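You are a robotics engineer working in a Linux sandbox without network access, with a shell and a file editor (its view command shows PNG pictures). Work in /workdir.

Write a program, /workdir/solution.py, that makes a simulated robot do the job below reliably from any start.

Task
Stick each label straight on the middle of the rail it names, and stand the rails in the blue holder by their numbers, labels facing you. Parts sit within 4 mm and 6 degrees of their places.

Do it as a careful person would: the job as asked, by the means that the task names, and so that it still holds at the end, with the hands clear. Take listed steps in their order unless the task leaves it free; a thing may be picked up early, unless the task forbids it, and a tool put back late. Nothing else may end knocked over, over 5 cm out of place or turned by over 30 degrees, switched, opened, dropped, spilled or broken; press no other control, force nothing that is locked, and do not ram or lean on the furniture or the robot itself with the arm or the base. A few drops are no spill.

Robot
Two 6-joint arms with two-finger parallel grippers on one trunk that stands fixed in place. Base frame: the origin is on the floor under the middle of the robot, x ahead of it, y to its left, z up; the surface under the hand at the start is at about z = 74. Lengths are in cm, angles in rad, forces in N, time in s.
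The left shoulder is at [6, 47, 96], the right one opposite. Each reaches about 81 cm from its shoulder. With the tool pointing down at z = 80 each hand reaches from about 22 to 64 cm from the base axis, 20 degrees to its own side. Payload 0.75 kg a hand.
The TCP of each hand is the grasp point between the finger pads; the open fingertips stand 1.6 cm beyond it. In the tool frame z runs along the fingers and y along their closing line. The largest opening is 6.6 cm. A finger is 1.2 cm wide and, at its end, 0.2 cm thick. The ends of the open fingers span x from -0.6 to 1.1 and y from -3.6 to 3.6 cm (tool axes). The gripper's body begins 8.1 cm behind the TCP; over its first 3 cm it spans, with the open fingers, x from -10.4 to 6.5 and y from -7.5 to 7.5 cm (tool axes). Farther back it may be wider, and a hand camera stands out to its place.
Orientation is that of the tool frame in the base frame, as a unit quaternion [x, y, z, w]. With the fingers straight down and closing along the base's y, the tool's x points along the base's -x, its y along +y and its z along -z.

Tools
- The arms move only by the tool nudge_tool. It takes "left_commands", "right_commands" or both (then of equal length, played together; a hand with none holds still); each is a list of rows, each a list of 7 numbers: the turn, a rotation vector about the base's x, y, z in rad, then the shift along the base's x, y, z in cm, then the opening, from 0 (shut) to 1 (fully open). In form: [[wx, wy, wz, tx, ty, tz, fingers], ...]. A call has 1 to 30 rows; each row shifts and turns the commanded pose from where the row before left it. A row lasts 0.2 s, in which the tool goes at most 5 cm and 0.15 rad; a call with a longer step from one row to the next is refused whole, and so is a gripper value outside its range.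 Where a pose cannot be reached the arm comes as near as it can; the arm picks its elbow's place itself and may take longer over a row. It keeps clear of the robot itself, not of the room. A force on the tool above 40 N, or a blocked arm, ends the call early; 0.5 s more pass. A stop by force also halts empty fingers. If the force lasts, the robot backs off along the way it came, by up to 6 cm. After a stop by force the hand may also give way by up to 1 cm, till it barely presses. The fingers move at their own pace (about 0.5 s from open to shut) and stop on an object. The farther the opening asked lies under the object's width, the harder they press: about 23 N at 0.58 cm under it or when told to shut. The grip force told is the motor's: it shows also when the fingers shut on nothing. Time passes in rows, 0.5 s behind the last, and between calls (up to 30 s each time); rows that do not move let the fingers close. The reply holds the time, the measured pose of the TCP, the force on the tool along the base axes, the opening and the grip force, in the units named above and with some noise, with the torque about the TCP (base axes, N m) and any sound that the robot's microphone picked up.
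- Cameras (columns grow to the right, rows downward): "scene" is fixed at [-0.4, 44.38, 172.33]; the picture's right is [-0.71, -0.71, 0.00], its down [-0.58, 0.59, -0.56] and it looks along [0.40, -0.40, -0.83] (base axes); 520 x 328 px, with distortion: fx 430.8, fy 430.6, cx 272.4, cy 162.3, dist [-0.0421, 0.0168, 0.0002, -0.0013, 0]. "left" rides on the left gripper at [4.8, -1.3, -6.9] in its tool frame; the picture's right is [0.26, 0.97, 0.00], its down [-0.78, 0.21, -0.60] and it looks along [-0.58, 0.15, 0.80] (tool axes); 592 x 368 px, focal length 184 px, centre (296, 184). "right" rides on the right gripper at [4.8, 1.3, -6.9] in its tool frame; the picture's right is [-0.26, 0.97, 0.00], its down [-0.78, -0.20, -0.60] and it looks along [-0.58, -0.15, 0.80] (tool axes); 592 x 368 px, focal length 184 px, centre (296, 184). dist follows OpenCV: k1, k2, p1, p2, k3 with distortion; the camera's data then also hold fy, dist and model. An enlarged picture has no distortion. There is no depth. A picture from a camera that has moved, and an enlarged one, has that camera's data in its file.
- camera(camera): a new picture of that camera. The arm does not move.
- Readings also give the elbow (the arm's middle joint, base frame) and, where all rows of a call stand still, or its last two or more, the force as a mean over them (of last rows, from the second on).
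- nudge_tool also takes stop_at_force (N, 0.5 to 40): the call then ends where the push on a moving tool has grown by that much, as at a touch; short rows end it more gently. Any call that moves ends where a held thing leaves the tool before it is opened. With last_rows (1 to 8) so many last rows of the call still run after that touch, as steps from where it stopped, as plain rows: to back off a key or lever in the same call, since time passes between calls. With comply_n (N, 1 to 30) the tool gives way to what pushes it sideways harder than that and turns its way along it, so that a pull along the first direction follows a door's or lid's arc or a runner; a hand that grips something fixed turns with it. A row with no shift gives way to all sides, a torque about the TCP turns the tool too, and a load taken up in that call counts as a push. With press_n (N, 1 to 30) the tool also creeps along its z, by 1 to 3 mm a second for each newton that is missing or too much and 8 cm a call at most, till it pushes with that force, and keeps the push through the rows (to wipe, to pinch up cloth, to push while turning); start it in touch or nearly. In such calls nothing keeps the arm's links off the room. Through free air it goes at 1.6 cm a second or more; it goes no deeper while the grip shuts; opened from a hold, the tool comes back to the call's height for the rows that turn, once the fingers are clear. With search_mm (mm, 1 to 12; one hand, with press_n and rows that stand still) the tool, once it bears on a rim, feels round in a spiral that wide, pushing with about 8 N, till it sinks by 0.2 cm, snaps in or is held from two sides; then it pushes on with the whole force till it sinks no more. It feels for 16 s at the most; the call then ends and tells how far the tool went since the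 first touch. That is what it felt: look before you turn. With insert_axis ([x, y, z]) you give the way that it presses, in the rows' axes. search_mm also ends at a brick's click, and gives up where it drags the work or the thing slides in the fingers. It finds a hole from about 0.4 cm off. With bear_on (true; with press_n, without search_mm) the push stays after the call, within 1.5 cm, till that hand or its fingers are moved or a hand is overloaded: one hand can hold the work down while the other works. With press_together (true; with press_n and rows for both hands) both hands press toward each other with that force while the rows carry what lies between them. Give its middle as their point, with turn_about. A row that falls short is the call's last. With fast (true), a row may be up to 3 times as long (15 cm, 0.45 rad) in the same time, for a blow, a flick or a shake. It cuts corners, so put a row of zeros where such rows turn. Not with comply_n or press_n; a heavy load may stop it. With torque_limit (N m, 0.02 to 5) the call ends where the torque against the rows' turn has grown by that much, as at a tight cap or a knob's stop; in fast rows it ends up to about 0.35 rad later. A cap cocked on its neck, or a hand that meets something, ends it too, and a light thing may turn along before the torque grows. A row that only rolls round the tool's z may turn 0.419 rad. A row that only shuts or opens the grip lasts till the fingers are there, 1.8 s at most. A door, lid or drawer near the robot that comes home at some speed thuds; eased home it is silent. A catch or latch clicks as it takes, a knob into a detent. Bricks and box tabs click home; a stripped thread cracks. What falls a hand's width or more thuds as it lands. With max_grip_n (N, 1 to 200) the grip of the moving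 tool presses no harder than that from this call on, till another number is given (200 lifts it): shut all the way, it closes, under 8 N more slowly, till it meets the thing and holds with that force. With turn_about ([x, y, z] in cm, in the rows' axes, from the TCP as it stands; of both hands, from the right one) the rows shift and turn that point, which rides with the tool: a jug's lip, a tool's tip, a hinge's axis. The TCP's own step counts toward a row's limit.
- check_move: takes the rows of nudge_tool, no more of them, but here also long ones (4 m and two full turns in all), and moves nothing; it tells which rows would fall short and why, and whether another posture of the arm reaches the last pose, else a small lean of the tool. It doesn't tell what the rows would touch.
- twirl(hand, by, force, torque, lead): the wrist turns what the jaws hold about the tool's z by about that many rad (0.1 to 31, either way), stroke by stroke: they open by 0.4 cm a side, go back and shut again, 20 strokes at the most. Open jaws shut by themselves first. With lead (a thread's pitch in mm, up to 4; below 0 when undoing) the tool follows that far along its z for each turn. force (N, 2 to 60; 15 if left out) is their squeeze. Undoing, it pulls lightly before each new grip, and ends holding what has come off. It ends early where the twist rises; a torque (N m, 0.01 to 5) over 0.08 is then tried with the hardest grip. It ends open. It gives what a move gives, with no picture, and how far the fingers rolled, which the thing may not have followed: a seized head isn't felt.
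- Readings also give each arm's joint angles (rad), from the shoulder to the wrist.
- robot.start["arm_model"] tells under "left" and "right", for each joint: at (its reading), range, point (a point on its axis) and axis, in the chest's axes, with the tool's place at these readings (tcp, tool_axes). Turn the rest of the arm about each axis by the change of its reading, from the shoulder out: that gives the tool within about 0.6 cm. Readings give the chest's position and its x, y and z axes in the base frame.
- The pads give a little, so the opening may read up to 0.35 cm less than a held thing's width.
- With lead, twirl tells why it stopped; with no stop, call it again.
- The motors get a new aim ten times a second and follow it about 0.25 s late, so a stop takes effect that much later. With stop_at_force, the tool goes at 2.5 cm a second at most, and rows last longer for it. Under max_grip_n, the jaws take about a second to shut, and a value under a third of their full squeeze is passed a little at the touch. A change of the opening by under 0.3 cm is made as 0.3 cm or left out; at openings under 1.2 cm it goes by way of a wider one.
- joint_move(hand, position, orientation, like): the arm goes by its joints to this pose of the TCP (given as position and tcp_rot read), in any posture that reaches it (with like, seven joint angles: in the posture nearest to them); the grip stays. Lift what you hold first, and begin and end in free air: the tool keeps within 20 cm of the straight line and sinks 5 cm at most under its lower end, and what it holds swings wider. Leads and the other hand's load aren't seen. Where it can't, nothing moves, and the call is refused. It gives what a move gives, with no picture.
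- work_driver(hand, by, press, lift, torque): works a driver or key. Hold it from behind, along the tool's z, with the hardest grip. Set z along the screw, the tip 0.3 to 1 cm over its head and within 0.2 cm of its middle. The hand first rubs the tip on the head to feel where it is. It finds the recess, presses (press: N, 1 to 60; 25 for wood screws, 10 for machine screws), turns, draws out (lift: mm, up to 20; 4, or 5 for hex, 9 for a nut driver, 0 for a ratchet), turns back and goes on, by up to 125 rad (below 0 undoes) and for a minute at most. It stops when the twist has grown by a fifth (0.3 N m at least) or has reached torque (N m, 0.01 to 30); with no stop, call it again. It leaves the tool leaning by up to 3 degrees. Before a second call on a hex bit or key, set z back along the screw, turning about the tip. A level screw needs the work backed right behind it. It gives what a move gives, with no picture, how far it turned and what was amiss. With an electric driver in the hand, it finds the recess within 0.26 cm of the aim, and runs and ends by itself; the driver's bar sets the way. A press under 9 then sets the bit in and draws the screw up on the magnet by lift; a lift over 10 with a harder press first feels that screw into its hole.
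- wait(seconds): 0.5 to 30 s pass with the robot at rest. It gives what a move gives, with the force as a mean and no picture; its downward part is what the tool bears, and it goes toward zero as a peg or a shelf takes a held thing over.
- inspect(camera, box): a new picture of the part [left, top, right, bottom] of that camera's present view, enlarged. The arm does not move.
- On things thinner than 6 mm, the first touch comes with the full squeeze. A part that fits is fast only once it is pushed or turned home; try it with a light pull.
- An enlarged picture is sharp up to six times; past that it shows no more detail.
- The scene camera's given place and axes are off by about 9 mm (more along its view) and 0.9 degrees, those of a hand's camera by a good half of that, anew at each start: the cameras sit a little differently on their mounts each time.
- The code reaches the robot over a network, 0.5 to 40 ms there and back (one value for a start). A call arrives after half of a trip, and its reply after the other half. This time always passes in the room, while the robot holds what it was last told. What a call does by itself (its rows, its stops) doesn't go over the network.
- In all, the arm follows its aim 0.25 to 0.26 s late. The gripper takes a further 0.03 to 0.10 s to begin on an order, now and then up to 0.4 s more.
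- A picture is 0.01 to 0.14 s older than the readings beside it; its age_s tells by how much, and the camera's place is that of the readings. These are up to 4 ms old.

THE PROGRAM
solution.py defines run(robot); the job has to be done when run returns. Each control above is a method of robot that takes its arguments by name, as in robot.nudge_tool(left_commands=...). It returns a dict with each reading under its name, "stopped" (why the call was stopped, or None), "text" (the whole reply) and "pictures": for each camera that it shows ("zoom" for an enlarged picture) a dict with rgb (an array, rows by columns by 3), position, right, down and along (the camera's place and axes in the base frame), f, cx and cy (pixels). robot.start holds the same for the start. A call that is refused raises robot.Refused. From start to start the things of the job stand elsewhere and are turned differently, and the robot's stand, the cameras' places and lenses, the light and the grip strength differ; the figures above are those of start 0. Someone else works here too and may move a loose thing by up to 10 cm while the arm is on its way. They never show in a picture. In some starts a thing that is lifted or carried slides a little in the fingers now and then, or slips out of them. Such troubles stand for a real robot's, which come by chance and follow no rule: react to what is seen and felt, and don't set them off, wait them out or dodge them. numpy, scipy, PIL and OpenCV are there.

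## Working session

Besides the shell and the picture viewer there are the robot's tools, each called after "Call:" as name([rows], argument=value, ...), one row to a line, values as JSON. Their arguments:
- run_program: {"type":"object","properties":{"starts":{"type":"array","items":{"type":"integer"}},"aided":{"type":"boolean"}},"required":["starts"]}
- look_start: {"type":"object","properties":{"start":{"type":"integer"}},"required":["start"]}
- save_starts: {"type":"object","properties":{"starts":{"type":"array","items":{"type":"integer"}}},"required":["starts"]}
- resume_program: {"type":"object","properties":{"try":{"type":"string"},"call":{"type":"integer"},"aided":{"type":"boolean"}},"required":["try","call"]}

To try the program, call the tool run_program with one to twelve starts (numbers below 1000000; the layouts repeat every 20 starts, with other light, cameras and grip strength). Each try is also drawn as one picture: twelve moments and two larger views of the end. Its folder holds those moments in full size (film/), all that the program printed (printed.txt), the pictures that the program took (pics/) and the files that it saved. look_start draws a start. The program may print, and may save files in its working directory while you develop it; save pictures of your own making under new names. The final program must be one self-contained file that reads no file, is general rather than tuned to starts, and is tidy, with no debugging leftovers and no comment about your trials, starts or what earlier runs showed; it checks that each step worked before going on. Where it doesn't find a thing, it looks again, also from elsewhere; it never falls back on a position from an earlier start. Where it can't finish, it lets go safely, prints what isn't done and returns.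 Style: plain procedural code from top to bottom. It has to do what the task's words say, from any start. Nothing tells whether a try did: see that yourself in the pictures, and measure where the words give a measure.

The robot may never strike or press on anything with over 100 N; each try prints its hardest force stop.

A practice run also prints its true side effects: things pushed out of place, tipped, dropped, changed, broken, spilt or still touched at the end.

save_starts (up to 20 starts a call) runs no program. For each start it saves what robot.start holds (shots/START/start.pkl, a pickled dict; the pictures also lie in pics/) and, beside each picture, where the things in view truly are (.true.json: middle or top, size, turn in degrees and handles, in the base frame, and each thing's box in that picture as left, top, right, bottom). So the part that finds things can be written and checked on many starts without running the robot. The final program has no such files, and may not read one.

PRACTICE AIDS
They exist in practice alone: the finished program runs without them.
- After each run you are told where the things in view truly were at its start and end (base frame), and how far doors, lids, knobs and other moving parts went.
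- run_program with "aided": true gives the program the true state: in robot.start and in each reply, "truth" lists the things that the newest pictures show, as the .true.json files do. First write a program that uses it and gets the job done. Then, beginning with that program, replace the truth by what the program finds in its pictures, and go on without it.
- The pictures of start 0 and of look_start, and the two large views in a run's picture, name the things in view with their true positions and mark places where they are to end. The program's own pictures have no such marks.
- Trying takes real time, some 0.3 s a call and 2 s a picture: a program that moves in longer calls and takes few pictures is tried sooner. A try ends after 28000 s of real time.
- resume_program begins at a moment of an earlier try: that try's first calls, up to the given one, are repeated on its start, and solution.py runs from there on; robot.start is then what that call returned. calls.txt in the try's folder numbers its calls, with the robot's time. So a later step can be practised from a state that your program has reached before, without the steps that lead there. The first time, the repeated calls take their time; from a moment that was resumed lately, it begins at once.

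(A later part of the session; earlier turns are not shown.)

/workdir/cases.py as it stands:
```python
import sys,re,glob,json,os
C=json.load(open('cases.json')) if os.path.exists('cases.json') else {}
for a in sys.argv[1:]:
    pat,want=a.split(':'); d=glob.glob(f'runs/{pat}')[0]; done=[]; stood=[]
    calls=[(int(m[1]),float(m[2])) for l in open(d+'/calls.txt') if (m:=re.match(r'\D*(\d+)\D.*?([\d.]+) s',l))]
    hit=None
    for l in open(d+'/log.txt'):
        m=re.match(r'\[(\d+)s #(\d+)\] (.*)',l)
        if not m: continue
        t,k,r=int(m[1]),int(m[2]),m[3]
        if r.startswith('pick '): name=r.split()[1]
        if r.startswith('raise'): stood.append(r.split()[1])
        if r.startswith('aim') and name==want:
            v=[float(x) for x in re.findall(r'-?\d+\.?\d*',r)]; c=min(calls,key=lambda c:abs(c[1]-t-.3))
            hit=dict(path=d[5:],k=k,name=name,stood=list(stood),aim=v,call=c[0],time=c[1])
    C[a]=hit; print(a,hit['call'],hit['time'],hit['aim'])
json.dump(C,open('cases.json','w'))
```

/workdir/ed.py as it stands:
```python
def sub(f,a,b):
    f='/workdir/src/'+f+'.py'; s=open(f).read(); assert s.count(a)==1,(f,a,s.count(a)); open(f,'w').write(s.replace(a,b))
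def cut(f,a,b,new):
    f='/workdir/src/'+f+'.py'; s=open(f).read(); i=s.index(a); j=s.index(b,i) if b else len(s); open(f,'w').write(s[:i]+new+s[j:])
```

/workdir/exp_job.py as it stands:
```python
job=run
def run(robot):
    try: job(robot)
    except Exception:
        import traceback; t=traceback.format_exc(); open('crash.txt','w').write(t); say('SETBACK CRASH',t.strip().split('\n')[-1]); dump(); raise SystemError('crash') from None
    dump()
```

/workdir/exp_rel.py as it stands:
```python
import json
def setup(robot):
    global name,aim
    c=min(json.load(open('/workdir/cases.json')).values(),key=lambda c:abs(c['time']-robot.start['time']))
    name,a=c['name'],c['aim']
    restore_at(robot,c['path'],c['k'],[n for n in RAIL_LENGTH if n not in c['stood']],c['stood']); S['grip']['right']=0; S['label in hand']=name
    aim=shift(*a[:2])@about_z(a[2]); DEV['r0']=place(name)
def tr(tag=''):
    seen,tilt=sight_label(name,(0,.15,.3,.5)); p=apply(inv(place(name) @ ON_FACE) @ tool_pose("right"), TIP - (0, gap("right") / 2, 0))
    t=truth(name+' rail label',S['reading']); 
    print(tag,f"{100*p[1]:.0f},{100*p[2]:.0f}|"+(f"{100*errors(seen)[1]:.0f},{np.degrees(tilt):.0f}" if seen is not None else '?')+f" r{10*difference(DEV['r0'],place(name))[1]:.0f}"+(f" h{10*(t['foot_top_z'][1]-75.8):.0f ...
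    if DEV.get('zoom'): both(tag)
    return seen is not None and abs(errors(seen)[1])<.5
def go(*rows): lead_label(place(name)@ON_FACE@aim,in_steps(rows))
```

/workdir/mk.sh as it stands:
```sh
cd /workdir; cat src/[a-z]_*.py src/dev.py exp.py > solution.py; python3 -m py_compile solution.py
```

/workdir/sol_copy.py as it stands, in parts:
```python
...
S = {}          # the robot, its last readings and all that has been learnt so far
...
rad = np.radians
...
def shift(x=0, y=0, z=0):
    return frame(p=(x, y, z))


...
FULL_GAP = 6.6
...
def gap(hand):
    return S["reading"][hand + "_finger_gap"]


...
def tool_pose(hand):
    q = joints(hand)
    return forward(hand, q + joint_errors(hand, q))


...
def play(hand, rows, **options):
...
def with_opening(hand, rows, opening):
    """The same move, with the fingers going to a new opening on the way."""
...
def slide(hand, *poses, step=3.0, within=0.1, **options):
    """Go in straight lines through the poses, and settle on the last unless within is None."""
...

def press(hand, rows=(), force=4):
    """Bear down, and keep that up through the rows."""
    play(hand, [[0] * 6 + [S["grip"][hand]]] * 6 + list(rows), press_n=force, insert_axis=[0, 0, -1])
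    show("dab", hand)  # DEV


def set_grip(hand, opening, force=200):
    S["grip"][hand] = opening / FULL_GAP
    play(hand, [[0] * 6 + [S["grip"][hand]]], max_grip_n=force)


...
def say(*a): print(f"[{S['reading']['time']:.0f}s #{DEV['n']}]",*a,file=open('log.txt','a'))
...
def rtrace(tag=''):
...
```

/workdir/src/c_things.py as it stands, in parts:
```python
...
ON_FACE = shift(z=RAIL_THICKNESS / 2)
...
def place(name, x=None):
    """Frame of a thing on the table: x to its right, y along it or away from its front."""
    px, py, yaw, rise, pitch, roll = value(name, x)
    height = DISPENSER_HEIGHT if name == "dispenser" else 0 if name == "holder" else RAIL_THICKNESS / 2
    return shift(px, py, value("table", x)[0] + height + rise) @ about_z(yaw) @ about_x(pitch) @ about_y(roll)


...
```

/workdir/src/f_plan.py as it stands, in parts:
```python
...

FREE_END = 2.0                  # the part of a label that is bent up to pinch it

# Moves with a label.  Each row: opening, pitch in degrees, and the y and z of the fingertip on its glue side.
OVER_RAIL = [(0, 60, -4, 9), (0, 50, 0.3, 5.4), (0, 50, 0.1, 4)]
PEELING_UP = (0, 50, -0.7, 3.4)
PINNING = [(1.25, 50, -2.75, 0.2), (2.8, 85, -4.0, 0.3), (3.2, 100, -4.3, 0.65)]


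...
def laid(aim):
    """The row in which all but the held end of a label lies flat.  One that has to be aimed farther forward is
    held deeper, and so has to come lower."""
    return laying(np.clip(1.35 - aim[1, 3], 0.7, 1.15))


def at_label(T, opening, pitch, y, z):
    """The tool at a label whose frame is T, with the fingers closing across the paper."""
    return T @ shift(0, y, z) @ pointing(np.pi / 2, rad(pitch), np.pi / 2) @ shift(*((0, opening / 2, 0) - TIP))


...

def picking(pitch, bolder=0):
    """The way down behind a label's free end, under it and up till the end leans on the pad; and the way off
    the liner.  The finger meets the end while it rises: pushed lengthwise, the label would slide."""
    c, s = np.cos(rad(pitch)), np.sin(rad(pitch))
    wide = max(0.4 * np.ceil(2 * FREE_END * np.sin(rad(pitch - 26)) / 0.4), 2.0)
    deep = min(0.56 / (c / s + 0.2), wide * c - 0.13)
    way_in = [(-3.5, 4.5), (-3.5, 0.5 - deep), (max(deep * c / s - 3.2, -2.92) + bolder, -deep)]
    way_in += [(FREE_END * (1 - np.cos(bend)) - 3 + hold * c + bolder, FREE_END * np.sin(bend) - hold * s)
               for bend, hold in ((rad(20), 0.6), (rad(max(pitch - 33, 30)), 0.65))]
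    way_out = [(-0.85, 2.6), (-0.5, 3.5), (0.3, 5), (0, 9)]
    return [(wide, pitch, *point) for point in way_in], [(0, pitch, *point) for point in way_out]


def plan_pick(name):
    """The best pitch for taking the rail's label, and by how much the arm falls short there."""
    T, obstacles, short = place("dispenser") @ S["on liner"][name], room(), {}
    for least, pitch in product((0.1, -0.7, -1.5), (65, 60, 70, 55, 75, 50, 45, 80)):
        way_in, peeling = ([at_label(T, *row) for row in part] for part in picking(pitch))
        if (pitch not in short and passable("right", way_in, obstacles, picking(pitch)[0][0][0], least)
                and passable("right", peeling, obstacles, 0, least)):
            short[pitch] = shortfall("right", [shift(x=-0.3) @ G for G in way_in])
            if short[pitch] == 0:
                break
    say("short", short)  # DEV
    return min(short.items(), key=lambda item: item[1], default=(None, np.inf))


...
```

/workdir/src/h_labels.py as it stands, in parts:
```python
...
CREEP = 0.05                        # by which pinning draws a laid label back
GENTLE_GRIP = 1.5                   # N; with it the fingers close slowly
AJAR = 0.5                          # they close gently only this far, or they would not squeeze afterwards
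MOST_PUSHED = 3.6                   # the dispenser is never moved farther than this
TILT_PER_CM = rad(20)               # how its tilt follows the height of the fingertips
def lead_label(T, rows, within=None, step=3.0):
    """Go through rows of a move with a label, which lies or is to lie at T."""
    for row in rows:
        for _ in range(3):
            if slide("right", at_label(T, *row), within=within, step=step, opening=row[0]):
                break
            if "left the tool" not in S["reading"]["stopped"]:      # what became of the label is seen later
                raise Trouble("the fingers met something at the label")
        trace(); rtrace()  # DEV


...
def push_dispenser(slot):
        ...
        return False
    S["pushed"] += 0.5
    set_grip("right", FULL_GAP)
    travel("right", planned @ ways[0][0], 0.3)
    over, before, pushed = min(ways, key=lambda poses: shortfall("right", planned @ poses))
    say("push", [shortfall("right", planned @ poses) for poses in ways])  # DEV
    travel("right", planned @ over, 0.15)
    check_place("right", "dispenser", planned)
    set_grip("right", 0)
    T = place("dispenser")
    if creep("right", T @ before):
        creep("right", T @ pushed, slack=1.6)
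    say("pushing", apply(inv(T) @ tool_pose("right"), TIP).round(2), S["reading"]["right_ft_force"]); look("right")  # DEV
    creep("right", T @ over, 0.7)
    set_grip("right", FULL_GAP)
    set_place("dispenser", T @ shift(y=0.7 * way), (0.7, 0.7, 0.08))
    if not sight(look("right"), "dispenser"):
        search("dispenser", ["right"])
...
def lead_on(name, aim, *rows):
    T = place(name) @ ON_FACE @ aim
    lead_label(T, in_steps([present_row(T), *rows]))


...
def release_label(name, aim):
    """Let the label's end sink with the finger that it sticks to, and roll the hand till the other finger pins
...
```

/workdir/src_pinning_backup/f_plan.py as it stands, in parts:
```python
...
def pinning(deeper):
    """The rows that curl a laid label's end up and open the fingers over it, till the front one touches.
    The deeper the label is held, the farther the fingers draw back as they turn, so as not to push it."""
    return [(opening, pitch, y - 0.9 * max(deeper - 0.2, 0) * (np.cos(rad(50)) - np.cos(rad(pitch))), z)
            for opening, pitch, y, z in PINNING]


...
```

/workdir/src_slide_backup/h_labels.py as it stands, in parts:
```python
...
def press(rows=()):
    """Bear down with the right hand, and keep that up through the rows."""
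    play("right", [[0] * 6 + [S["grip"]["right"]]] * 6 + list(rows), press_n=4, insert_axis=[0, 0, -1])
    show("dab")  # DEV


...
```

Call:
resume_program(try="157_start242", call=169, aided=true)

```text
start 242: the program ran to its end; ended at 258 s after 27 calls; force stops 0; side effects: none; picture: runs/165_start242/film.png
truly, at the start (base frame, cm): walnut rail middle [41.0, -0.6, 74.9], turned 93.0 degrees; walnut rail label middle [46.7, -60.6, 81.6], turned -82.0 degrees; white rail middle [43.7, 20.8, 74.9], turned -124.0 degrees; white rail label middle [45.0, -48.7, 81.6], turned -82.0 degrees; oak rail middle [36.8, 8.1, 74.9], turned -89.0 degrees; oak rail label middle [47.6, -66.6, 81.6], turned -82.0 degrees; grey rail middle [29.0, -24.1, 74.9], turned -93.0 degrees; grey rail label middle [45.8, -54.7, 81.6], turned -82.0 degrees
truly, at the end (base frame, cm): walnut rail middle [41.0, -0.6, 74.9], turned 93.0 degrees; walnut rail label middle [46.7, -60.6, 81.5], turned -82.0 degrees; white rail middle [43.7, 20.8, 74.9], turned -124.0 degrees; white rail label middle [45.0, -48.7, 81.5], turned -82.0 degrees; oak rail middle [36.8, 8.1, 74.9], turned -89.0 degrees; oak rail label middle [47.6, -66.6, 81.5], turned -82.0 degrees; grey rail middle [32.9, -25.4, 74.9], turned -180.0 degrees; grey rail label middle [32.9, -25.3, 75.8], turned -179.0 degrees; labelling leaflet middle [71.9, -30.6, 87.3], turned -88.0 degrees; part label dispenser middle [50.4, -57.1, 77.7], turned -82.0 degrees
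 -130,123|-15,5 r0 h25 t22 f2;laid -141,60|-11,5 r3 h19 t2 f1;pressed -144,31|-13,0 r3 h16 t0 f4;pressed -142,33|-13,0 r3 h16 t0 f7;
-14,3^-14,3|r0 2,h16,t0; -18,1|r0 -1,h14,t15; -18,1|r0 -1,h14,t15; -17,0|r0 0,h15,t17; -19,1|r0 0,h16,t18; -22,0|r0 -1,h15,t16; -26,0|r-1 -1,h11,t12; -28,1^-5,5|r-1 -1,h10,t11; -32,0^-4,2|r-1 -2,h1,t0; -31,1^-4,1|r-1 -2,h1,t0; -33,5^-1,2|r-1 -2,h1,t0; -32,6^-1,0|r-1 -2,h1,t0; P-72,12^-9,1|r10 -1,h1,t0;
```

Call:
resume_program(try="157_start234", call=552, aided=true)

```text
start 234: the program ran to its end; ended at 674 s after 29 calls; force stops 0; side effects: none; picture: runs/166_start234/film.png
truly, at the start (base frame, cm): walnut rail middle [44.1, 8.3, 74.9], turned -80.0 degrees; walnut rail label middle [39.3, -44.9, 81.6], turned -71.0 degrees; white rail middle [42.2, 33.6, 74.9], turned -24.0 degrees; white rail label middle [35.5, -33.6, 81.6], turned -71.0 degrees; oak rail middle [43.0, 17.5, 74.9], turned -90.0 degrees; oak rail label middle [41.3, -50.6, 81.6], turned -71.0 degrees; grey rail middle [39.6, -8.6, 74.9], turned -134.0 degrees; grey rail label middle [37.4, -39.2, 81.6], turned -71.0 degrees; part label dispenser middle [42.3, -40.8, 77.7], turned -71.0 degrees; labelling leaflet middle [74.5, -14.5, 87.3], turned -108.0 degrees
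truly, at the end (base frame, cm): walnut rail middle [44.1, 8.3, 74.9], turned -80.0 degrees; walnut rail label middle [39.5, -44.9, 81.5], turned -71.0 degrees; white rail middle [32.4, -13.7, 74.9], turned -165.0 degrees; white rail label middle [32.6, -13.3, 75.8], turned -165.0 degrees; oak rail middle [51.9, -16.5, 83.8], turned 90.0 degrees; oak rail label middle [51.0, -16.5, 83.8], turned -90.0 degrees; grey rail middle [52.0, -23.7, 82.3], turned -90.0 degrees; grey rail label middle [51.1, -23.7, 82.1], turned -90.0 degrees; part label dispenser middle [42.4, -40.8, 77.7], turned -71.0 degrees; labelling leaflet middle [74.5, -14.5, 87.3], turned -108.0 degrees
 -175,169|-4,3 r0 h24 t18 f3;laid -204,116|-29,0 r2 h19 t7 f2;pressed -209,89|-28,0 r3 h16 t1 f8;pressed -208,89|-26,0 r3 h16 t1 f8;
-21,9|r0 -0,h16,t1; -24,6|r0 -1,h13,t7; -27,2|r1 -4,h9,t10; -27,2|r1 -4,h9,t10; -26,2|r1 -3,h10,t3; -27,1|r1 -4,h11,t12; -29,1|r1 -4,h11,t8; -31,1|r1 -4,h8,t8; -33,1^-9,5|r-0 -2,h1,t1; -36,0^-8,2|r-0 -2,h1,t1; -37,0^-9,1|r-0 -2,h1,t0; -40,4^-8,1|r-0 -2,h1,t0; -40,6^-8,1|r0 -3,h1,t0; P-79,13^-16,1|r13 -3,h1,t0;
```

```bash
cd /workdir && cat >> exp_rel.py <<'EOF'
def out():
    E=open('log.txt').read().split(' rt ')[-1].split('\n')[0].split(';'); print(); print(';'.join(E[:-3:2]+E[-3:]))
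EOF
cat exp_rel.py - > exp.py <<'EOF'
def run(robot):
    setup(robot); tr(); lead_on(name,aim,laid(aim)); tr('laid')
    release_label(name,aim); out()
EOF
bash mk.sh
```

```text
(no output)
```

Call:
resume_program(try="157_start242", call=169, aided=true)

```text
start 242: the program ran to its end; ended at 253 s after 21 calls; force stops 0; side effects: none; picture: runs/167_start242/film.png
truly, at the start (base frame, cm): walnut rail middle [41.0, -0.6, 74.9], turned 93.0 degrees; walnut rail label middle [46.7, -60.6, 81.6], turned -82.0 degrees; white rail middle [43.7, 20.8, 74.9], turned -124.0 degrees; white rail label middle [45.0, -48.7, 81.6], turned -82.0 degrees; oak rail middle [36.8, 8.1, 74.9], turned -89.0 degrees; oak rail label middle [47.6, -66.6, 81.6], turned -82.0 degrees; grey rail middle [29.0, -24.1, 74.9], turned -93.0 degrees; grey rail label middle [45.8, -54.7, 81.6], turned -82.0 degrees
truly, at the end (base frame, cm): walnut rail middle [41.0, -0.6, 74.9], turned 93.0 degrees; walnut rail label middle [46.7, -60.6, 81.5], turned -82.0 degrees; white rail middle [43.7, 20.8, 74.9], turned -124.0 degrees; white rail label middle [45.0, -48.7, 81.5], turned -82.0 degrees; oak rail middle [36.8, 8.1, 74.9], turned -89.0 degrees; oak rail label middle [47.6, -66.6, 81.5], turned -82.0 degrees; grey rail middle [33.5, -25.4, 74.9], turned 180.0 degrees; grey rail label middle [33.5, -25.2, 75.8], turned -180.0 degrees; labelling leaflet middle [71.9, -30.6, 87.3], turned -88.0 degrees; part label dispenser middle [50.4, -57.1, 77.7], turned -82.0 degrees
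 -131,123|-16,5 r0 h25 t22 f2;laid -151,43|-7,0 r6 h17 t2 f-0;
-15,4^-15,4|r0 2,h17,t2; -18,2|r-2 0,h14,t15; -17,1|r-2 1,h17,t17; -23,1|r-2 0,h15,t16; -28,2^-0,4|r-2 0,h12,t9; -31,5^1,2|r-2 -1,h1,t0; -31,6^1,0|r-2 -1,h1,t0; P-68,12^-5,0|r7 -2,h1,t0;
```

Call:
resume_program(try="157_start234", call=552, aided=true)

```text
start 234: the program ran to its end; ended at 666 s after 23 calls; force stops 0; side effects: none; picture: runs/168_start234/film.png
truly, at the start (base frame, cm): walnut rail middle [44.1, 8.3, 74.9], turned -80.0 degrees; walnut rail label middle [39.3, -44.9, 81.6], turned -71.0 degrees; white rail middle [42.2, 33.6, 74.9], turned -24.0 degrees; white rail label middle [35.5, -33.6, 81.6], turned -71.0 degrees; oak rail middle [43.0, 17.5, 74.9], turned -90.0 degrees; oak rail label middle [41.3, -50.6, 81.6], turned -71.0 degrees; grey rail middle [39.6, -8.6, 74.9], turned -134.0 degrees; grey rail label middle [37.4, -39.2, 81.6], turned -71.0 degrees; part label dispenser middle [42.3, -40.8, 77.7], turned -71.0 degrees; labelling leaflet middle [74.5, -14.5, 87.3], turned -108.0 degrees
truly, at the end (base frame, cm): walnut rail middle [44.1, 8.3, 74.9], turned -80.0 degrees; walnut rail label middle [39.5, -44.9, 81.5], turned -71.0 degrees; white rail middle [32.8, -13.0, 74.9], turned -165.0 degrees; white rail label middle [32.8, -13.1, 75.8], turned -165.0 degrees; oak rail middle [51.9, -16.5, 83.8], turned 90.0 degrees; oak rail label middle [51.0, -16.5, 83.8], turned -90.0 degrees; grey rail middle [52.0, -23.7, 82.3], turned -90.0 degrees; grey rail label middle [51.1, -23.7, 82.1], turned -90.0 degrees; part label dispenser middle [42.4, -40.8, 77.7], turned -71.0 degrees; labelling leaflet middle [74.5, -14.5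, 87.3], turned -108.0 degrees
 -175,169|-4,3 r0 h24 t18 f3;laid -163,101|15,0 r-2 h18 t4 f2;
-16,10|r0 4,h18,t4; -22,1|r1 2,h9,t0; -26,2|r-1 0,h7,t7; -29,1|r-1 0,h1,t0; -32,2|r-2 1,h1,t0; -36,3^-8,3|r-2 1,h1,t0; -39,7^-7,1|r-2 1,h1,t0; P-81,14^-17,1|r11 1,h1,t0;
```

```bash
cd /workdir && cat > sm10.py <<'EOF'
import sys,re,glob,numpy as np
G=[];F=[]
for pat in sys.argv[1:]:
  for d in sorted(glob.glob(f'runs/{pat}*/log.txt')):
    for l in open(d):
        r=l.split(']',1)[-1].strip(); v=[float(x) for x in re.findall(r'-?\d+\.?\d*',r)]
        if r.startswith('depth'): D=v[0]
        if r.startswith('rt ') and ';' in r:
            E=[re.match(r'\s*P?(-?\d+),(-?\d+).*\|r(-?\d+) (-?\d+),h(-?\d+),t(\d+)',e) for e in r[3:].split(';')[:-1]]; E=np.array([[int(x) for x in e.groups()] for e in E])
            if len(E)<8: continue
            (G if E[-2,4]>5 else F).append(E[:5])
            if E[-2,4]>5: print(d[14:17],D,*[f'{e[0]},{e[1]}r{e[2]}h{e[4]}t{e[5]}' for e in E[:5]],'end',E[-4,4]-E[-4,1])
for A in (G,F): print(len(A),np.mean(A,0).round(1).tolist())
EOF
python3 sm10.py 148_ 157_
```

```text
220 0.49 -17,10r0h16t0 -21,6r0h11t0 -23,4r0h10t0 -23,2r-3h7t0 -25,2r-4h7t8 end 7
220 1.84 -10,6r0h22t9 -12,3r-3h18t6 -12,2r-3h17t5 -13,2r-4h19t22 -15,2r-4h19t22 end 14
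221 0.29 -25,13r0h16t3 -29,7r-1h9t1 -30,5r-1h8t10 -30,3r-2h6t0 -31,2r-1h5t8 end 4
221 1.45 -15,7r0h18t4 -18,2r-1h12t3 -18,2r-1h12t3 -19,2r-2h13t13 -21,2r-2h14t16 end 14
222 0.76 -17,8r0h17t1 -21,4r-1h12t3 -22,2r-2h11t12 -23,1r-3h10t1 -23,2r-4h11t11 end 11
223 0.86 -17,10r0h16t1 -22,4r0h11t0 -23,3r-1h10t0 -24,2r-2h10t0 -24,2r-4h9t0 end 8
224 0.67 -19,9r0h16t1 -24,5r0h12t7 -24,2r1h10t1 -25,1r1h9t2 -26,1r0h9t10 end 8
224 0.42 -18,11r0h16t0 -23,6r0h12t2 -24,4r0h10t7 -24,3r-1h8t10 -25,1r-2h7t7 end 7
225 0.71 -19,12r0h19t4 -22,6r-1h13t0 -24,4r-1h12t8 -25,3r-1h10t6 -26,1r-1h9t9 end 9
226 1.43 -14,6r0h17t1 -18,2r-1h12t1 -17,2r-1h13t2 -19,2r-2h13t8 -21,2r-4h14t17 end 13
228 0.76 -18,11r0h18t1 -22,5r0h13t11 -24,3r0h9t10 -25,2r0h8t7 -27,2r0h8t9 end 7
229 0.77 -18,10r0h17t2 -23,6r-1h12t0 -23,3r-1h10t0 -25,2r-1h8t0 -28,2r-1h6t6 end 6
229 0.8 -19,10r0h16t0 -22,5r-2h11t0 -23,2r1h9t0 -26,2r0h7t0 -27,2r-1h6t0 end 4
230 0.89 -20,11r0h17t3 -24,7r-1h13t7 -25,4r-1h10t1 -25,2r-1h8t2 -26,2r-1h8t7 end 8
230 0.8 -19,12r0h16t0 -23,6r0h12t3 -25,4r0h9t11 -26,2r0h7t8 -26,1r-3h7t7 end 6
231 0.52 -21,11r0h17t2 -24,6r-1h12t0 -26,4r0h10t0 -26,3r-1h10t0 -26,2r-3h8t0 end 7
232 0.82 -15,9r0h17t1 -19,4r-2h12t0 -20,3r-3h11t0 -22,1r-3h9t0 -22,1r-4h9t0 end 10
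233 1.12 -19,8r0h16t0 -22,4r-1h11t0 -24,2r0h9t0 -25,1r-2h9t10 -25,1r-2h10t11 end 10
233 1.52 -15,7r0h18t6 -17,3r-2h13t0 -18,3r-2h12t2 -18,1r-3h12t3 -21,1r-4h13t16 end 14
234 1.02 -18,9r0h17t2 -22,5r-1h13t0 -23,1r-1h9t0 -23,1r-2h9t3 -25,2r-2h10t12 end 9
236 1.5 -12,6r0h20t10 -13,2r-3h15t0 -12,3r-4h16t0 -15,1r-5h14t12 -16,1r-5h15t14 end 16
238 0.77 -15,6r0h17t2 -19,2r0h12t6 -21,1r0h11t12 -21,0r-3h11t12 -22,1r-4h13t15 end 13
240 0.49 -19,12r0h17t2 -23,6r0h12t5 -24,5r0h11t6 -25,4r0h9t8 -25,1r-2h7t6 end 6
241 0.57 -18,10r0h16t1 -23,4r-1h9t0 -24,1r1h7t1 -25,2r1h8t8 -25,2r-1h9t10 end 7
242 1.31 -13,5r0h18t0 -16,1r-2h13t2 -16,3r-3h15t19 -18,1r-4h14t10 -19,2r-4h15t14 end 16
242 1.39 -12,8r0h21t14 -15,4r-1h16t21 -14,1r-1h14t13 -20,1r-1h15t14 -21,1r-1h16t14 end 17
242 1.22 -14,5r0h17t4 -17,2r-2h13t1 -17,2r-2h13t2 -19,1r-3h14t17 -22,1r-3h14t13 end 16
243 0.6 -19,11r0h16t2 -23,7r-1h13t3 -24,4r0h9t0 -25,2r-2h7t0 -26,1r-2h7t0 end 6
28 [[-17.0, 9.0, 0.0, 3.2, 17.3, 2.7], [-20.6, 4.4, -1.0, 1.1, 12.4, 2.9], [-21.4, 2.8, -0.9, 0.9, 11.0, 4.5], [-22.6, 1.8, -1.8, 0.6, 10.1, 6.3], [-23.8, 1.5, -2.5, 0.3, 10.2, 9.4]]
64 [[-18.1, 9.9, 0.0, 3.2, 16.4, 2.0], [-22.1, 5.5, -0.7, 1.3, 12.2, 3.8], [-23.2, 3.3, -0.5, 0.9, 10.0, 4.6], [-24.8, 1.9, -0.8, 0.4, 8.3, 4.9], [-26.3, 1.5, -1.1, 0.2, 7.1, 5.1]]
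```

```bash
cd /workdir && python3 cases.py 157_start233:white 157_start234:oak 157_start236:white 157_start239:oak 157_start232:grey 157_start243:grey 157_start241:grey 157_start235:grey; cat exp_rel.py - > exp.py <<'EOF'
def release_label(name, aim):
    DEV["rt"] = [name, place(name) @ ON_FACE]; rtrace()  # DEV
    set_grip("right", PINNING[0][0])
    rtrace()  # DEV
    a=aim[1,3]
    lead_on(name, aim, (1.25,50,-2.6,.2),(2.8,85,-2.9-.4*a,.3),(4.4,98,-2.9-.5*a,.7))
    back = tool_pose("right")[:3, 1] * (4.4 - 6.6) / 2
    press("right", with_opening("right", [[0, 0, 0, *back, 0]], 6.6))
    rtrace("P"); say("rt", *DEV.pop("rt")[3:])  # DEV
    slide("right", shift(z=3) @ tool_pose("right"), within=None)
def run(robot):
    setup(robot); lead_on(name,aim,laid(aim)); tr('laid')
    release_label(name,aim); tr(); out()
EOF
bash mk.sh
```

```text
157_start233:white 511 608.8 [0.13, 0.71, 0.02]
157_start234:oak 382 460.9 [0.1, 0.66, -0.0]
157_start236:white 515 589.0 [0.19, 1.0, 0.0]
157_start239:oak 319 388.0 [0.09, 0.9, 0.01]
157_start232:grey 142 209.3 [0.18, 0.16, 0.0]
157_start243:grey 133 194.4 [-0.12, 0.2, -0.02]
157_start241:grey 133 182.8 [0.0, 0.5, 0.0]
157_start235:grey 158 239.0 [-0.05, 0.69, 0.0]
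```

Call:
resume_program(try="157_start242", call=169, aided=true)

```text
start 242: the program ran to its end; ended at 253 s after 23 calls; force stops 0; side effects: none; picture: runs/169_start242/film.png
truly, at the start (base frame, cm): walnut rail middle [41.0, -0.6, 74.9], turned 93.0 degrees; walnut rail label middle [46.7, -60.6, 81.6], turned -82.0 degrees; white rail middle [43.7, 20.8, 74.9], turned -124.0 degrees; white rail label middle [45.0, -48.7, 81.6], turned -82.0 degrees; oak rail middle [36.8, 8.1, 74.9], turned -89.0 degrees; oak rail label middle [47.6, -66.6, 81.6], turned -82.0 degrees; grey rail middle [29.0, -24.1, 74.9], turned -93.0 degrees; grey rail label middle [45.8, -54.7, 81.6], turned -82.0 degrees
truly, at the end (base frame, cm): walnut rail middle [41.0, -0.6, 74.9], turned 93.0 degrees; walnut rail label middle [46.7, -60.6, 81.5], turned -82.0 degrees; white rail middle [43.7, 20.8, 74.9], turned -124.0 degrees; white rail label middle [45.0, -48.7, 81.5], turned -82.0 degrees; oak rail middle [36.8, 8.1, 74.9], turned -89.0 degrees; oak rail label middle [47.6, -66.6, 81.5], turned -82.0 degrees; grey rail middle [32.6, -24.5, 74.9], turned 180.0 degrees; grey rail label middle [32.8, -24.1, 75.8], turned -180.0 degrees; part label dispenser middle [50.4, -57.1, 77.7], turned -82.0 degrees; labelling leaflet middle [71.9, -30.6, 87.3], turned -88.0 degrees
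laid -168,54|-38,0 r4 h18 t7 f0; -434,306|-46,4 r5 h1 t0 f-4;
-17,5^-17,6|r0 -1,h18,t7; -19,2|r-2 -2,h13,t0; -16,1|r1 0,h17,t0; -17,1|r0 1,h17,t0; -21,3|r0 1,h17,t0; -24,5^8,5|r0 1,h17,t0; -23,7^16,3|r0 2,h18,t0; -23,7^21,1|r0 2,h19,t0; P-42,10^23,0|r0 -4,h1,t0;
```

Call:
resume_program(try="157_start234", call=552, aided=true)

```text
start 234: the program ran to its end; ended at 670 s after 24 calls; force stops 0; side effects: none; picture: runs/170_start234/film.png
truly, at the start (base frame, cm): walnut rail middle [44.1, 8.3, 74.9], turned -80.0 degrees; walnut rail label middle [39.3, -44.9, 81.6], turned -71.0 degrees; white rail middle [42.2, 33.6, 74.9], turned -24.0 degrees; white rail label middle [35.5, -33.6, 81.6], turned -71.0 degrees; oak rail middle [43.0, 17.5, 74.9], turned -90.0 degrees; oak rail label middle [41.3, -50.6, 81.6], turned -71.0 degrees; grey rail middle [39.6, -8.6, 74.9], turned -134.0 degrees; grey rail label middle [37.4, -39.2, 81.6], turned -71.0 degrees; part label dispenser middle [42.3, -40.8, 77.7], turned -71.0 degrees; labelling leaflet middle [74.5, -14.5, 87.3], turned -108.0 degrees
truly, at the end (base frame, cm): walnut rail middle [44.1, 8.3, 74.9], turned -80.0 degrees; walnut rail label middle [39.5, -44.9, 81.5], turned -71.0 degrees; white rail middle [32.3, -12.8, 74.9], turned -165.0 degrees; white rail label middle [32.4, -12.8, 75.8], turned -165.0 degrees; oak rail middle [51.9, -16.5, 83.8], turned 90.0 degrees; oak rail label middle [51.0, -16.5, 83.8], turned -90.0 degrees; grey rail middle [52.0, -23.7, 82.3], turned -90.0 degrees; grey rail label middle [51.1, -23.7, 82.1], turned -90.0 degrees; part label dispenser middle [42.4, -40.8, 77.7], turned -71.0 degrees; labelling leaflet middle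 [74.5, -14.5, 87.3], turned -108.0 degrees
laid -182,99|-3,2 r1 h17 t2 f2; -525,298|-6,0 r8 h1 t0 f-4;
-18,10|r0 2,h17,t2; -24,2|r1 0,h9,t3; -23,1|r1 0,h9,t0; -26,1|r1 0,h9,t0; -27,1^-3,5|r1 0,h11,t0; -28,0^4,1|r1 1,h11,t5; -28,5^12,2|r1 -1,h1,t0; -27,7^16,1|r1 -1,h1,t0; P-50,11^15,1|r6 0,h1,t0;
```

Call:
resume_program(try="157_start242", call=624, aided=true)

```text
start 242: the program ran to its end; ended at 716 s after 22 calls; force stops 0; side effects: none; picture: runs/171_start242/film.png
truly, at the start (base frame, cm): walnut rail middle [41.0, -0.6, 74.9], turned 93.0 degrees; walnut rail label middle [46.7, -60.6, 81.6], turned -82.0 degrees; white rail middle [43.7, 20.8, 74.9], turned -124.0 degrees; white rail label middle [45.0, -48.7, 81.6], turned -82.0 degrees; oak rail middle [36.8, 8.1, 74.9], turned -89.0 degrees; oak rail label middle [47.6, -66.6, 81.6], turned -82.0 degrees; grey rail middle [29.0, -24.1, 74.9], turned -93.0 degrees; grey rail label middle [45.8, -54.7, 81.6], turned -82.0 degrees
truly, at the end (base frame, cm): walnut rail middle [41.0, -0.6, 74.9], turned 93.0 degrees; walnut rail label middle [46.9, -60.7, 81.5], turned -81.0 degrees; white rail middle [33.3, -23.7, 74.9], turned 180.0 degrees; white rail label middle [33.2, -24.3, 75.8], turned -179.0 degrees; oak rail middle [47.0, -26.7, 83.8], turned -90.0 degrees; oak rail label middle [46.1, -26.6, 83.8], turned -90.0 degrees; grey rail middle [47.0, -33.7, 82.3], turned -90.0 degrees; grey rail label middle [46.1, -33.5, 81.9], turned -90.0 degrees; part label dispenser middle [50.5, -57.1, 77.7], turned -81.0 degrees; labelling leaflet middle [71.9, -30.6, 87.3], turned -88.0 degrees
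laid -103,65|32,0 r-2 h20 t9 f-1; -445,304|46,0 r-1 h1 t0 f-4;
-10,7|r0 7,h20,t9; -14,2|r-2 5,h14,t13; -15,1|r-2 5,h15,t16; -19,1|r-3 4,h16,t16; -18,3^9,5|r-4 6,h19,t14; -21,6^15,5|r-4 6,h22,t21; -18,6^25,0|r-5 9,h23,t26; P-39,11^26,1|r-1 6,h1,t0;
```

Call:
resume_program(try="157_start242", call=814, aided=true)

```text
start 242: the program ran to its end; ended at 915 s after 22 calls; force stops 0; side effects: none; picture: runs/172_start242/film.png
truly, at the start (base frame, cm): walnut rail middle [41.0, -0.6, 74.9], turned 93.0 degrees; walnut rail label middle [46.7, -60.6, 81.6], turned -82.0 degrees; white rail middle [43.7, 20.8, 74.9], turned -124.0 degrees; white rail label middle [45.0, -48.7, 81.6], turned -82.0 degrees; oak rail middle [36.8, 8.1, 74.9], turned -89.0 degrees; oak rail label middle [47.6, -66.6, 81.6], turned -82.0 degrees; grey rail middle [29.0, -24.1, 74.9], turned -93.0 degrees; grey rail label middle [45.8, -54.7, 81.6], turned -82.0 degrees
truly, at the end (base frame, cm): walnut rail middle [33.0, -24.5, 74.9], turned 0.0 degrees; walnut rail label middle [32.9, -24.9, 75.8], turned 180.0 degrees; white rail middle [47.0, -19.5, 85.3], turned -90.0 degrees; white rail label middle [46.1, -19.4, 84.7], turned -90.0 degrees; oak rail middle [47.0, -26.7, 83.8], turned -90.0 degrees; oak rail label middle [46.1, -26.6, 83.8], turned -90.0 degrees; grey rail middle [47.0, -33.7, 82.3], turned -90.0 degrees; grey rail label middle [46.1, -33.5, 81.9], turned -90.0 degrees; part label dispenser middle [50.5, -57.1, 77.7], turned -81.0 degrees; labelling leaflet middle [71.9, -30.6, 87.3], turned -88.0 degrees
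laid -105,54|40,0 r-0 h17 t4 f1; -472,306|41,3 r5 h1 t0 f-4;
-11,5^-10,6|r0 7,h17,t4; -14,2|r-3 4,h13,t15; -14,1|r-4 6,h16,t18; -17,0|r-4 6,h16,t17; -20,0^8,2|r-4 6,h16,t17; -21,4^15,3|r-4 6,h17,t10; -21,7^23,0|r-4 7,h18,t20; P-44,10^21,0|r4 4,h1,t0;
```

```bash
cd /workdir && cat > bd2.py <<'EOF'
import sys,glob,numpy as np
np.set_printoptions(precision=2,suppress=True,linewidth=150)
R=[]
for f in sorted(sum([glob.glob(f'runs/{p}*/log.txt') for p in sys.argv[1:]],[])):
    last=None
    for l in open(f):
        if ' BED ' in l:
            a=l.split(' BED ')[1].split(); p=np.radians(float(a[1])); c,s=np.cos(p),np.sin(p); P=[]
            k=k+1 if a[2]==last else 0; last=a[2]
            for e in a[8:]:
                d,h=[int(x)/100 for x in e.split('|')[0].split(',')]; r=np.sqrt(max(4-d*d,0))-h; P.append((2-d*s-r*c,-d*c+r*s,d,h,int(e.split('|')[1])/10))
            R.append((f[14:17],int(a[1]),a[3],int(a[4]),np.array(P),k))
for j in (1,2,4):
    ok=np.array([np.r_[r[4][j-1],r[4][j]-r[4][j-1]] for r in R if r[3]>j]); print(j,'ok',ok.mean(0),ok.std(0))
    for r in R:
        if r[3]==j and r[2]!='.': print('  ',r[:3],r[5],np.r_[r[4][j-1],r[4][j]-r[4][j-1]])
for p in (55,60,65,70,75): print(p,sum(r[1]==p for r in R),sum(r[1]==p and r[2]!='.' for r in R))
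for k in range(6): print(k,sum(r[5]==k for r in R),sum(r[5]==k and r[2]!='.' for r in R))
EOF
python3 bd2.py 164_
```

```text
1 ok [ 0.16 -0.87  2.03  0.28  0.    0.23  0.99 -0.59  0.37  0.73] [0.1  0.08 0.1  0.24 0.01 0.11 0.14 0.14 0.24 0.17]
   ('225', 70, 'P') 2 [ 0.12 -0.95  2.09  0.25  0.2   0.27  1.09 -0.63  0.44 -0.2 ]
   ('225', 70, 'L') 3 [-0.1  -0.97  2.3   0.19  0.    0.35  1.14 -0.72  0.27  0.5 ]
   ('230', 75, 'L') 2 [ 0.22 -0.71  1.9   0.85  0.    0.15  0.91 -0.38 -0.16  1.  ]
   ('233', 65, 'L') 3 [ 0.26 -0.71  1.88  0.59  0.    0.11  0.72 -0.4   0.06  0.5 ]
   ('236', 75, 'L') 1 [ 0.2  -0.81  1.95  0.76  0.1   0.43  0.97 -0.67  0.27  0.9 ]
   ('236', 60, 'L') 1 [ 0.25 -0.84  1.94  0.34  0.3   0.22  0.94 -0.66  0.35  1.  ]
2 ok [ 0.39  0.12  1.44  0.64  0.73  0.25  0.42 -0.39  0.03  0.44] [0.1  0.12 0.14 0.11 0.16 0.12 0.15 0.15 0.12 0.17]
   ('225', 65, 'L') 3 [ 0.58  0.2   1.2   0.82  1.    0.07  0.35 -0.21 -0.15  0.4 ]
   ('236', 75, 'L') 2 [ 0.72  0.09  1.21  1.18  0.2   0.36  0.85 -0.57 -0.43  1.1 ]
4 ok [ 0.65  0.55  1.04  0.67  1.18  0.17  0.18 -0.23  0.02  0.19] [0.09 0.13 0.11 0.07 0.15 0.12 0.13 0.15 0.09 0.16]
   ('220', 55, 'L') 1 [ 0.6   0.37  0.94  0.66  1.    0.1   0.1  -0.14  0.04  0.2 ]
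   ('220', 75, 'L') 5 [ 0.6   0.63  1.19  0.64  1.2   0.13  0.13 -0.16  0.02  0.5 ]
   ('220', 75, 'L') 1 [ 0.68  0.63  1.11  0.71  1.3  -0.    0.17 -0.04 -0.14  0.4 ]
   ('230', 70, 'L') 2 [ 0.67  0.64  1.03  0.66  1.3   0.2   0.2  -0.26  0.01  0.6 ]
   ('233', 65, 'L') 1 [ 0.62  0.39  1.09  0.74  1.1   0.06  0.29 -0.18 -0.13  0.5 ]
   ('239', 65, 'L') 5 [ 0.61  0.5   1.05  0.66  1.1   0.08  0.13 -0.13 -0.01  0.2 ]
55 2 1
60 2 1
65 112 6
70 51 11
75 27 6
0 45 4
1 41 7
2 34 6
3 28 4
4 24 2
5 22 2
```

```bash
cd /workdir && rm -rf src_old7; cp -r src src_old7; cat > e2.py <<'EOF'
from ed import *
cut('f_plan','def picking(','def plan_pick(','''def picking(pitch, bolder=0):
    """The way down behind a label's free end, under it and up till the end leans on the pad; the way in which
    the other finger closes in while that one stays, so that the label can't spring away; and the way off the
    liner.  The finger meets the end while it rises: pushed lengthwise, the label would slide."""
    c, s, wide = np.cos(rad(pitch)), np.sin(rad(pitch)), max(0.08 * (pitch - 35), 2.0)
    deep = min(0.56 / (c / s + 0.2), wide * c - 0.13)

    def under(bend):
        return FREE_END * (1 - np.cos(rad(bend))) - 3 + HOLD * c + bolder, FREE_END * np.sin(rad(bend)) - HOLD * s

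    raised = under(max(pitch - 30, 25))
    way_in = [(-3.5, 4.5), (-3.5, 0.5 - deep), (max(deep * c / s - 3.2, -2.92) + bolder, -deep), under(20), raised]
    way_out = [(-1.1, 2.4), (-0.5, 3.5), (0.3, 5), (0, 9)]
    return ([(wide, pitch, *point) for point in way_in] + [(g, pitch, *raised) for g in np.arange(wide - 0.4, 0.7, -0.4)],
            [(0, pitch, *point) for point in way_out])


''')
sub('f_plan','''FREE_END = 2.0                  # the part of a label that is bent up to pinch it
''','''FREE_END = 2.0                  # the part of a label that is bent up to pinch it
HOLD = 0.6                      # how far it then reaches in between the fingers
''')
sub('f_plan','(65, 60, 70, 55, 75, 50, 45, 80)','(55, 60, 65, 50, 70, 45, 75, 80)')
sub('f_plan','''PINNING = [(1.25, 50, -2.75, 0.2), (2.8, 85, -4.0, 0.3), (3.2, 100, -4.3, 0.65)]
''','')
sub('f_plan','''def at_label(''','''def pinning(aim):
    """The rows in which one finger leaves a laid label and the other comes down on it.  The first is drawn back
    less from a label that is held deep, which would come along."""
    less = np.clip(2 * aim[1, 3] - 0.7, 0, 0.6)
    return [(1.25, 50, -2.75, 0.2), (2.8, 85, less - 4.0, 0.3), (4.4, 98, less - 4.3, 0.7)]


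def at_label(''')
cut('h_labels','''    for _ in range(3):
        if gap("right") > AJAR''','''    set_grip("right", 0)
    say("pinch"''','')
sub('h_labels','''GENTLE_GRIP = 1.5                   # N; with it the fingers close slowly
AJAR = 0.5                          # they close gently only this far, or they would not squeeze afterwards
''','')
sub('h_labels','''    set_grip("right", PINNING[0][0])
    rtrace()  # DEV
    lead_on(name, aim, *PINNING)
    back = tool_pose("right")[:3, 1] * (PINNING[-1][0] - 6.4) / 2
    press("right", with_opening("right", [[0, 0, 0, *back, 0]], 6.4))
''','''    rows = pinning(aim)
    set_grip("right", rows[0][0])
    rtrace()  # DEV
    lead_on(name, aim, *rows)
    back = tool_pose("right")[:3, 1] * (rows[-1][0] - FULL_GAP) / 2
    press("right", with_opening("right", [[0, 0, 0, *back, 0]], FULL_GAP))
''')
sub('a_base','''def set_grip(hand, opening, force=200):
    S["grip"][hand] = opening / FULL_GAP
    play(hand, [[0] * 6 + [S["grip"][hand]]], max_grip_n=force)''','''def set_grip(hand, opening):
    S["grip"][hand] = opening / FULL_GAP
    play(hand, [[0] * 6 + [S["grip"][hand]]])''')
sub('a_base','''def press(hand, rows=(), force=4):''','''def press(hand, rows=()):''')
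sub('a_base','press_n=force','press_n=4')
EOF
python3 e2.py; grep -n "set_grip(.*,.*,.*)" src/*.py; sed -n '/^def passable/,/^def [a-z_]*(.*/p' src/d_room.py; grep -n "way_in" src/f_plan.py | tail -4
```

```text
src/e_survey.py:46:            set_grip(hand, (FULL_GAP, 3.5)[k % 2])
src/i_job.py:63:        set_grip(hand, min(gap(hand) + 1, FULL_GAP))
def passable(hand, poses, obstacles, opening, least, load=None, step=2.5):
    """Whether the arm can go straight through the poses with more than the least clearance."""
    if any(reach(hand, T) is None for T in poses):
        return False
    path = line(hand, [poses[0], *poses], step)
    return bool(path) and all(q[4] > WRIST_BEND and clearance(hand, q, obstacles, opening, load).min() > least
                              for q in path)


def held_by(hand):
63:    return ([(wide, pitch, *point) for point in way_in] + [(g, pitch, *raised) for g in np.arange(wide - 0.4, 0.7, -0.4)],
71:        way_in, peeling = ([at_label(T, *row) for row in part] for part in picking(pitch))
72:        if (pitch not in short and passable("right", way_in, obstacles, picking(pitch)[0][0][0], least)
74:            short[pitch] = shortfall("right", [shift(x=-0.3) @ G for G in way_in])
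```

```bash
cd /workdir && cp exp_job.py exp.py; bash mk.sh
```

```text
(no output)
```

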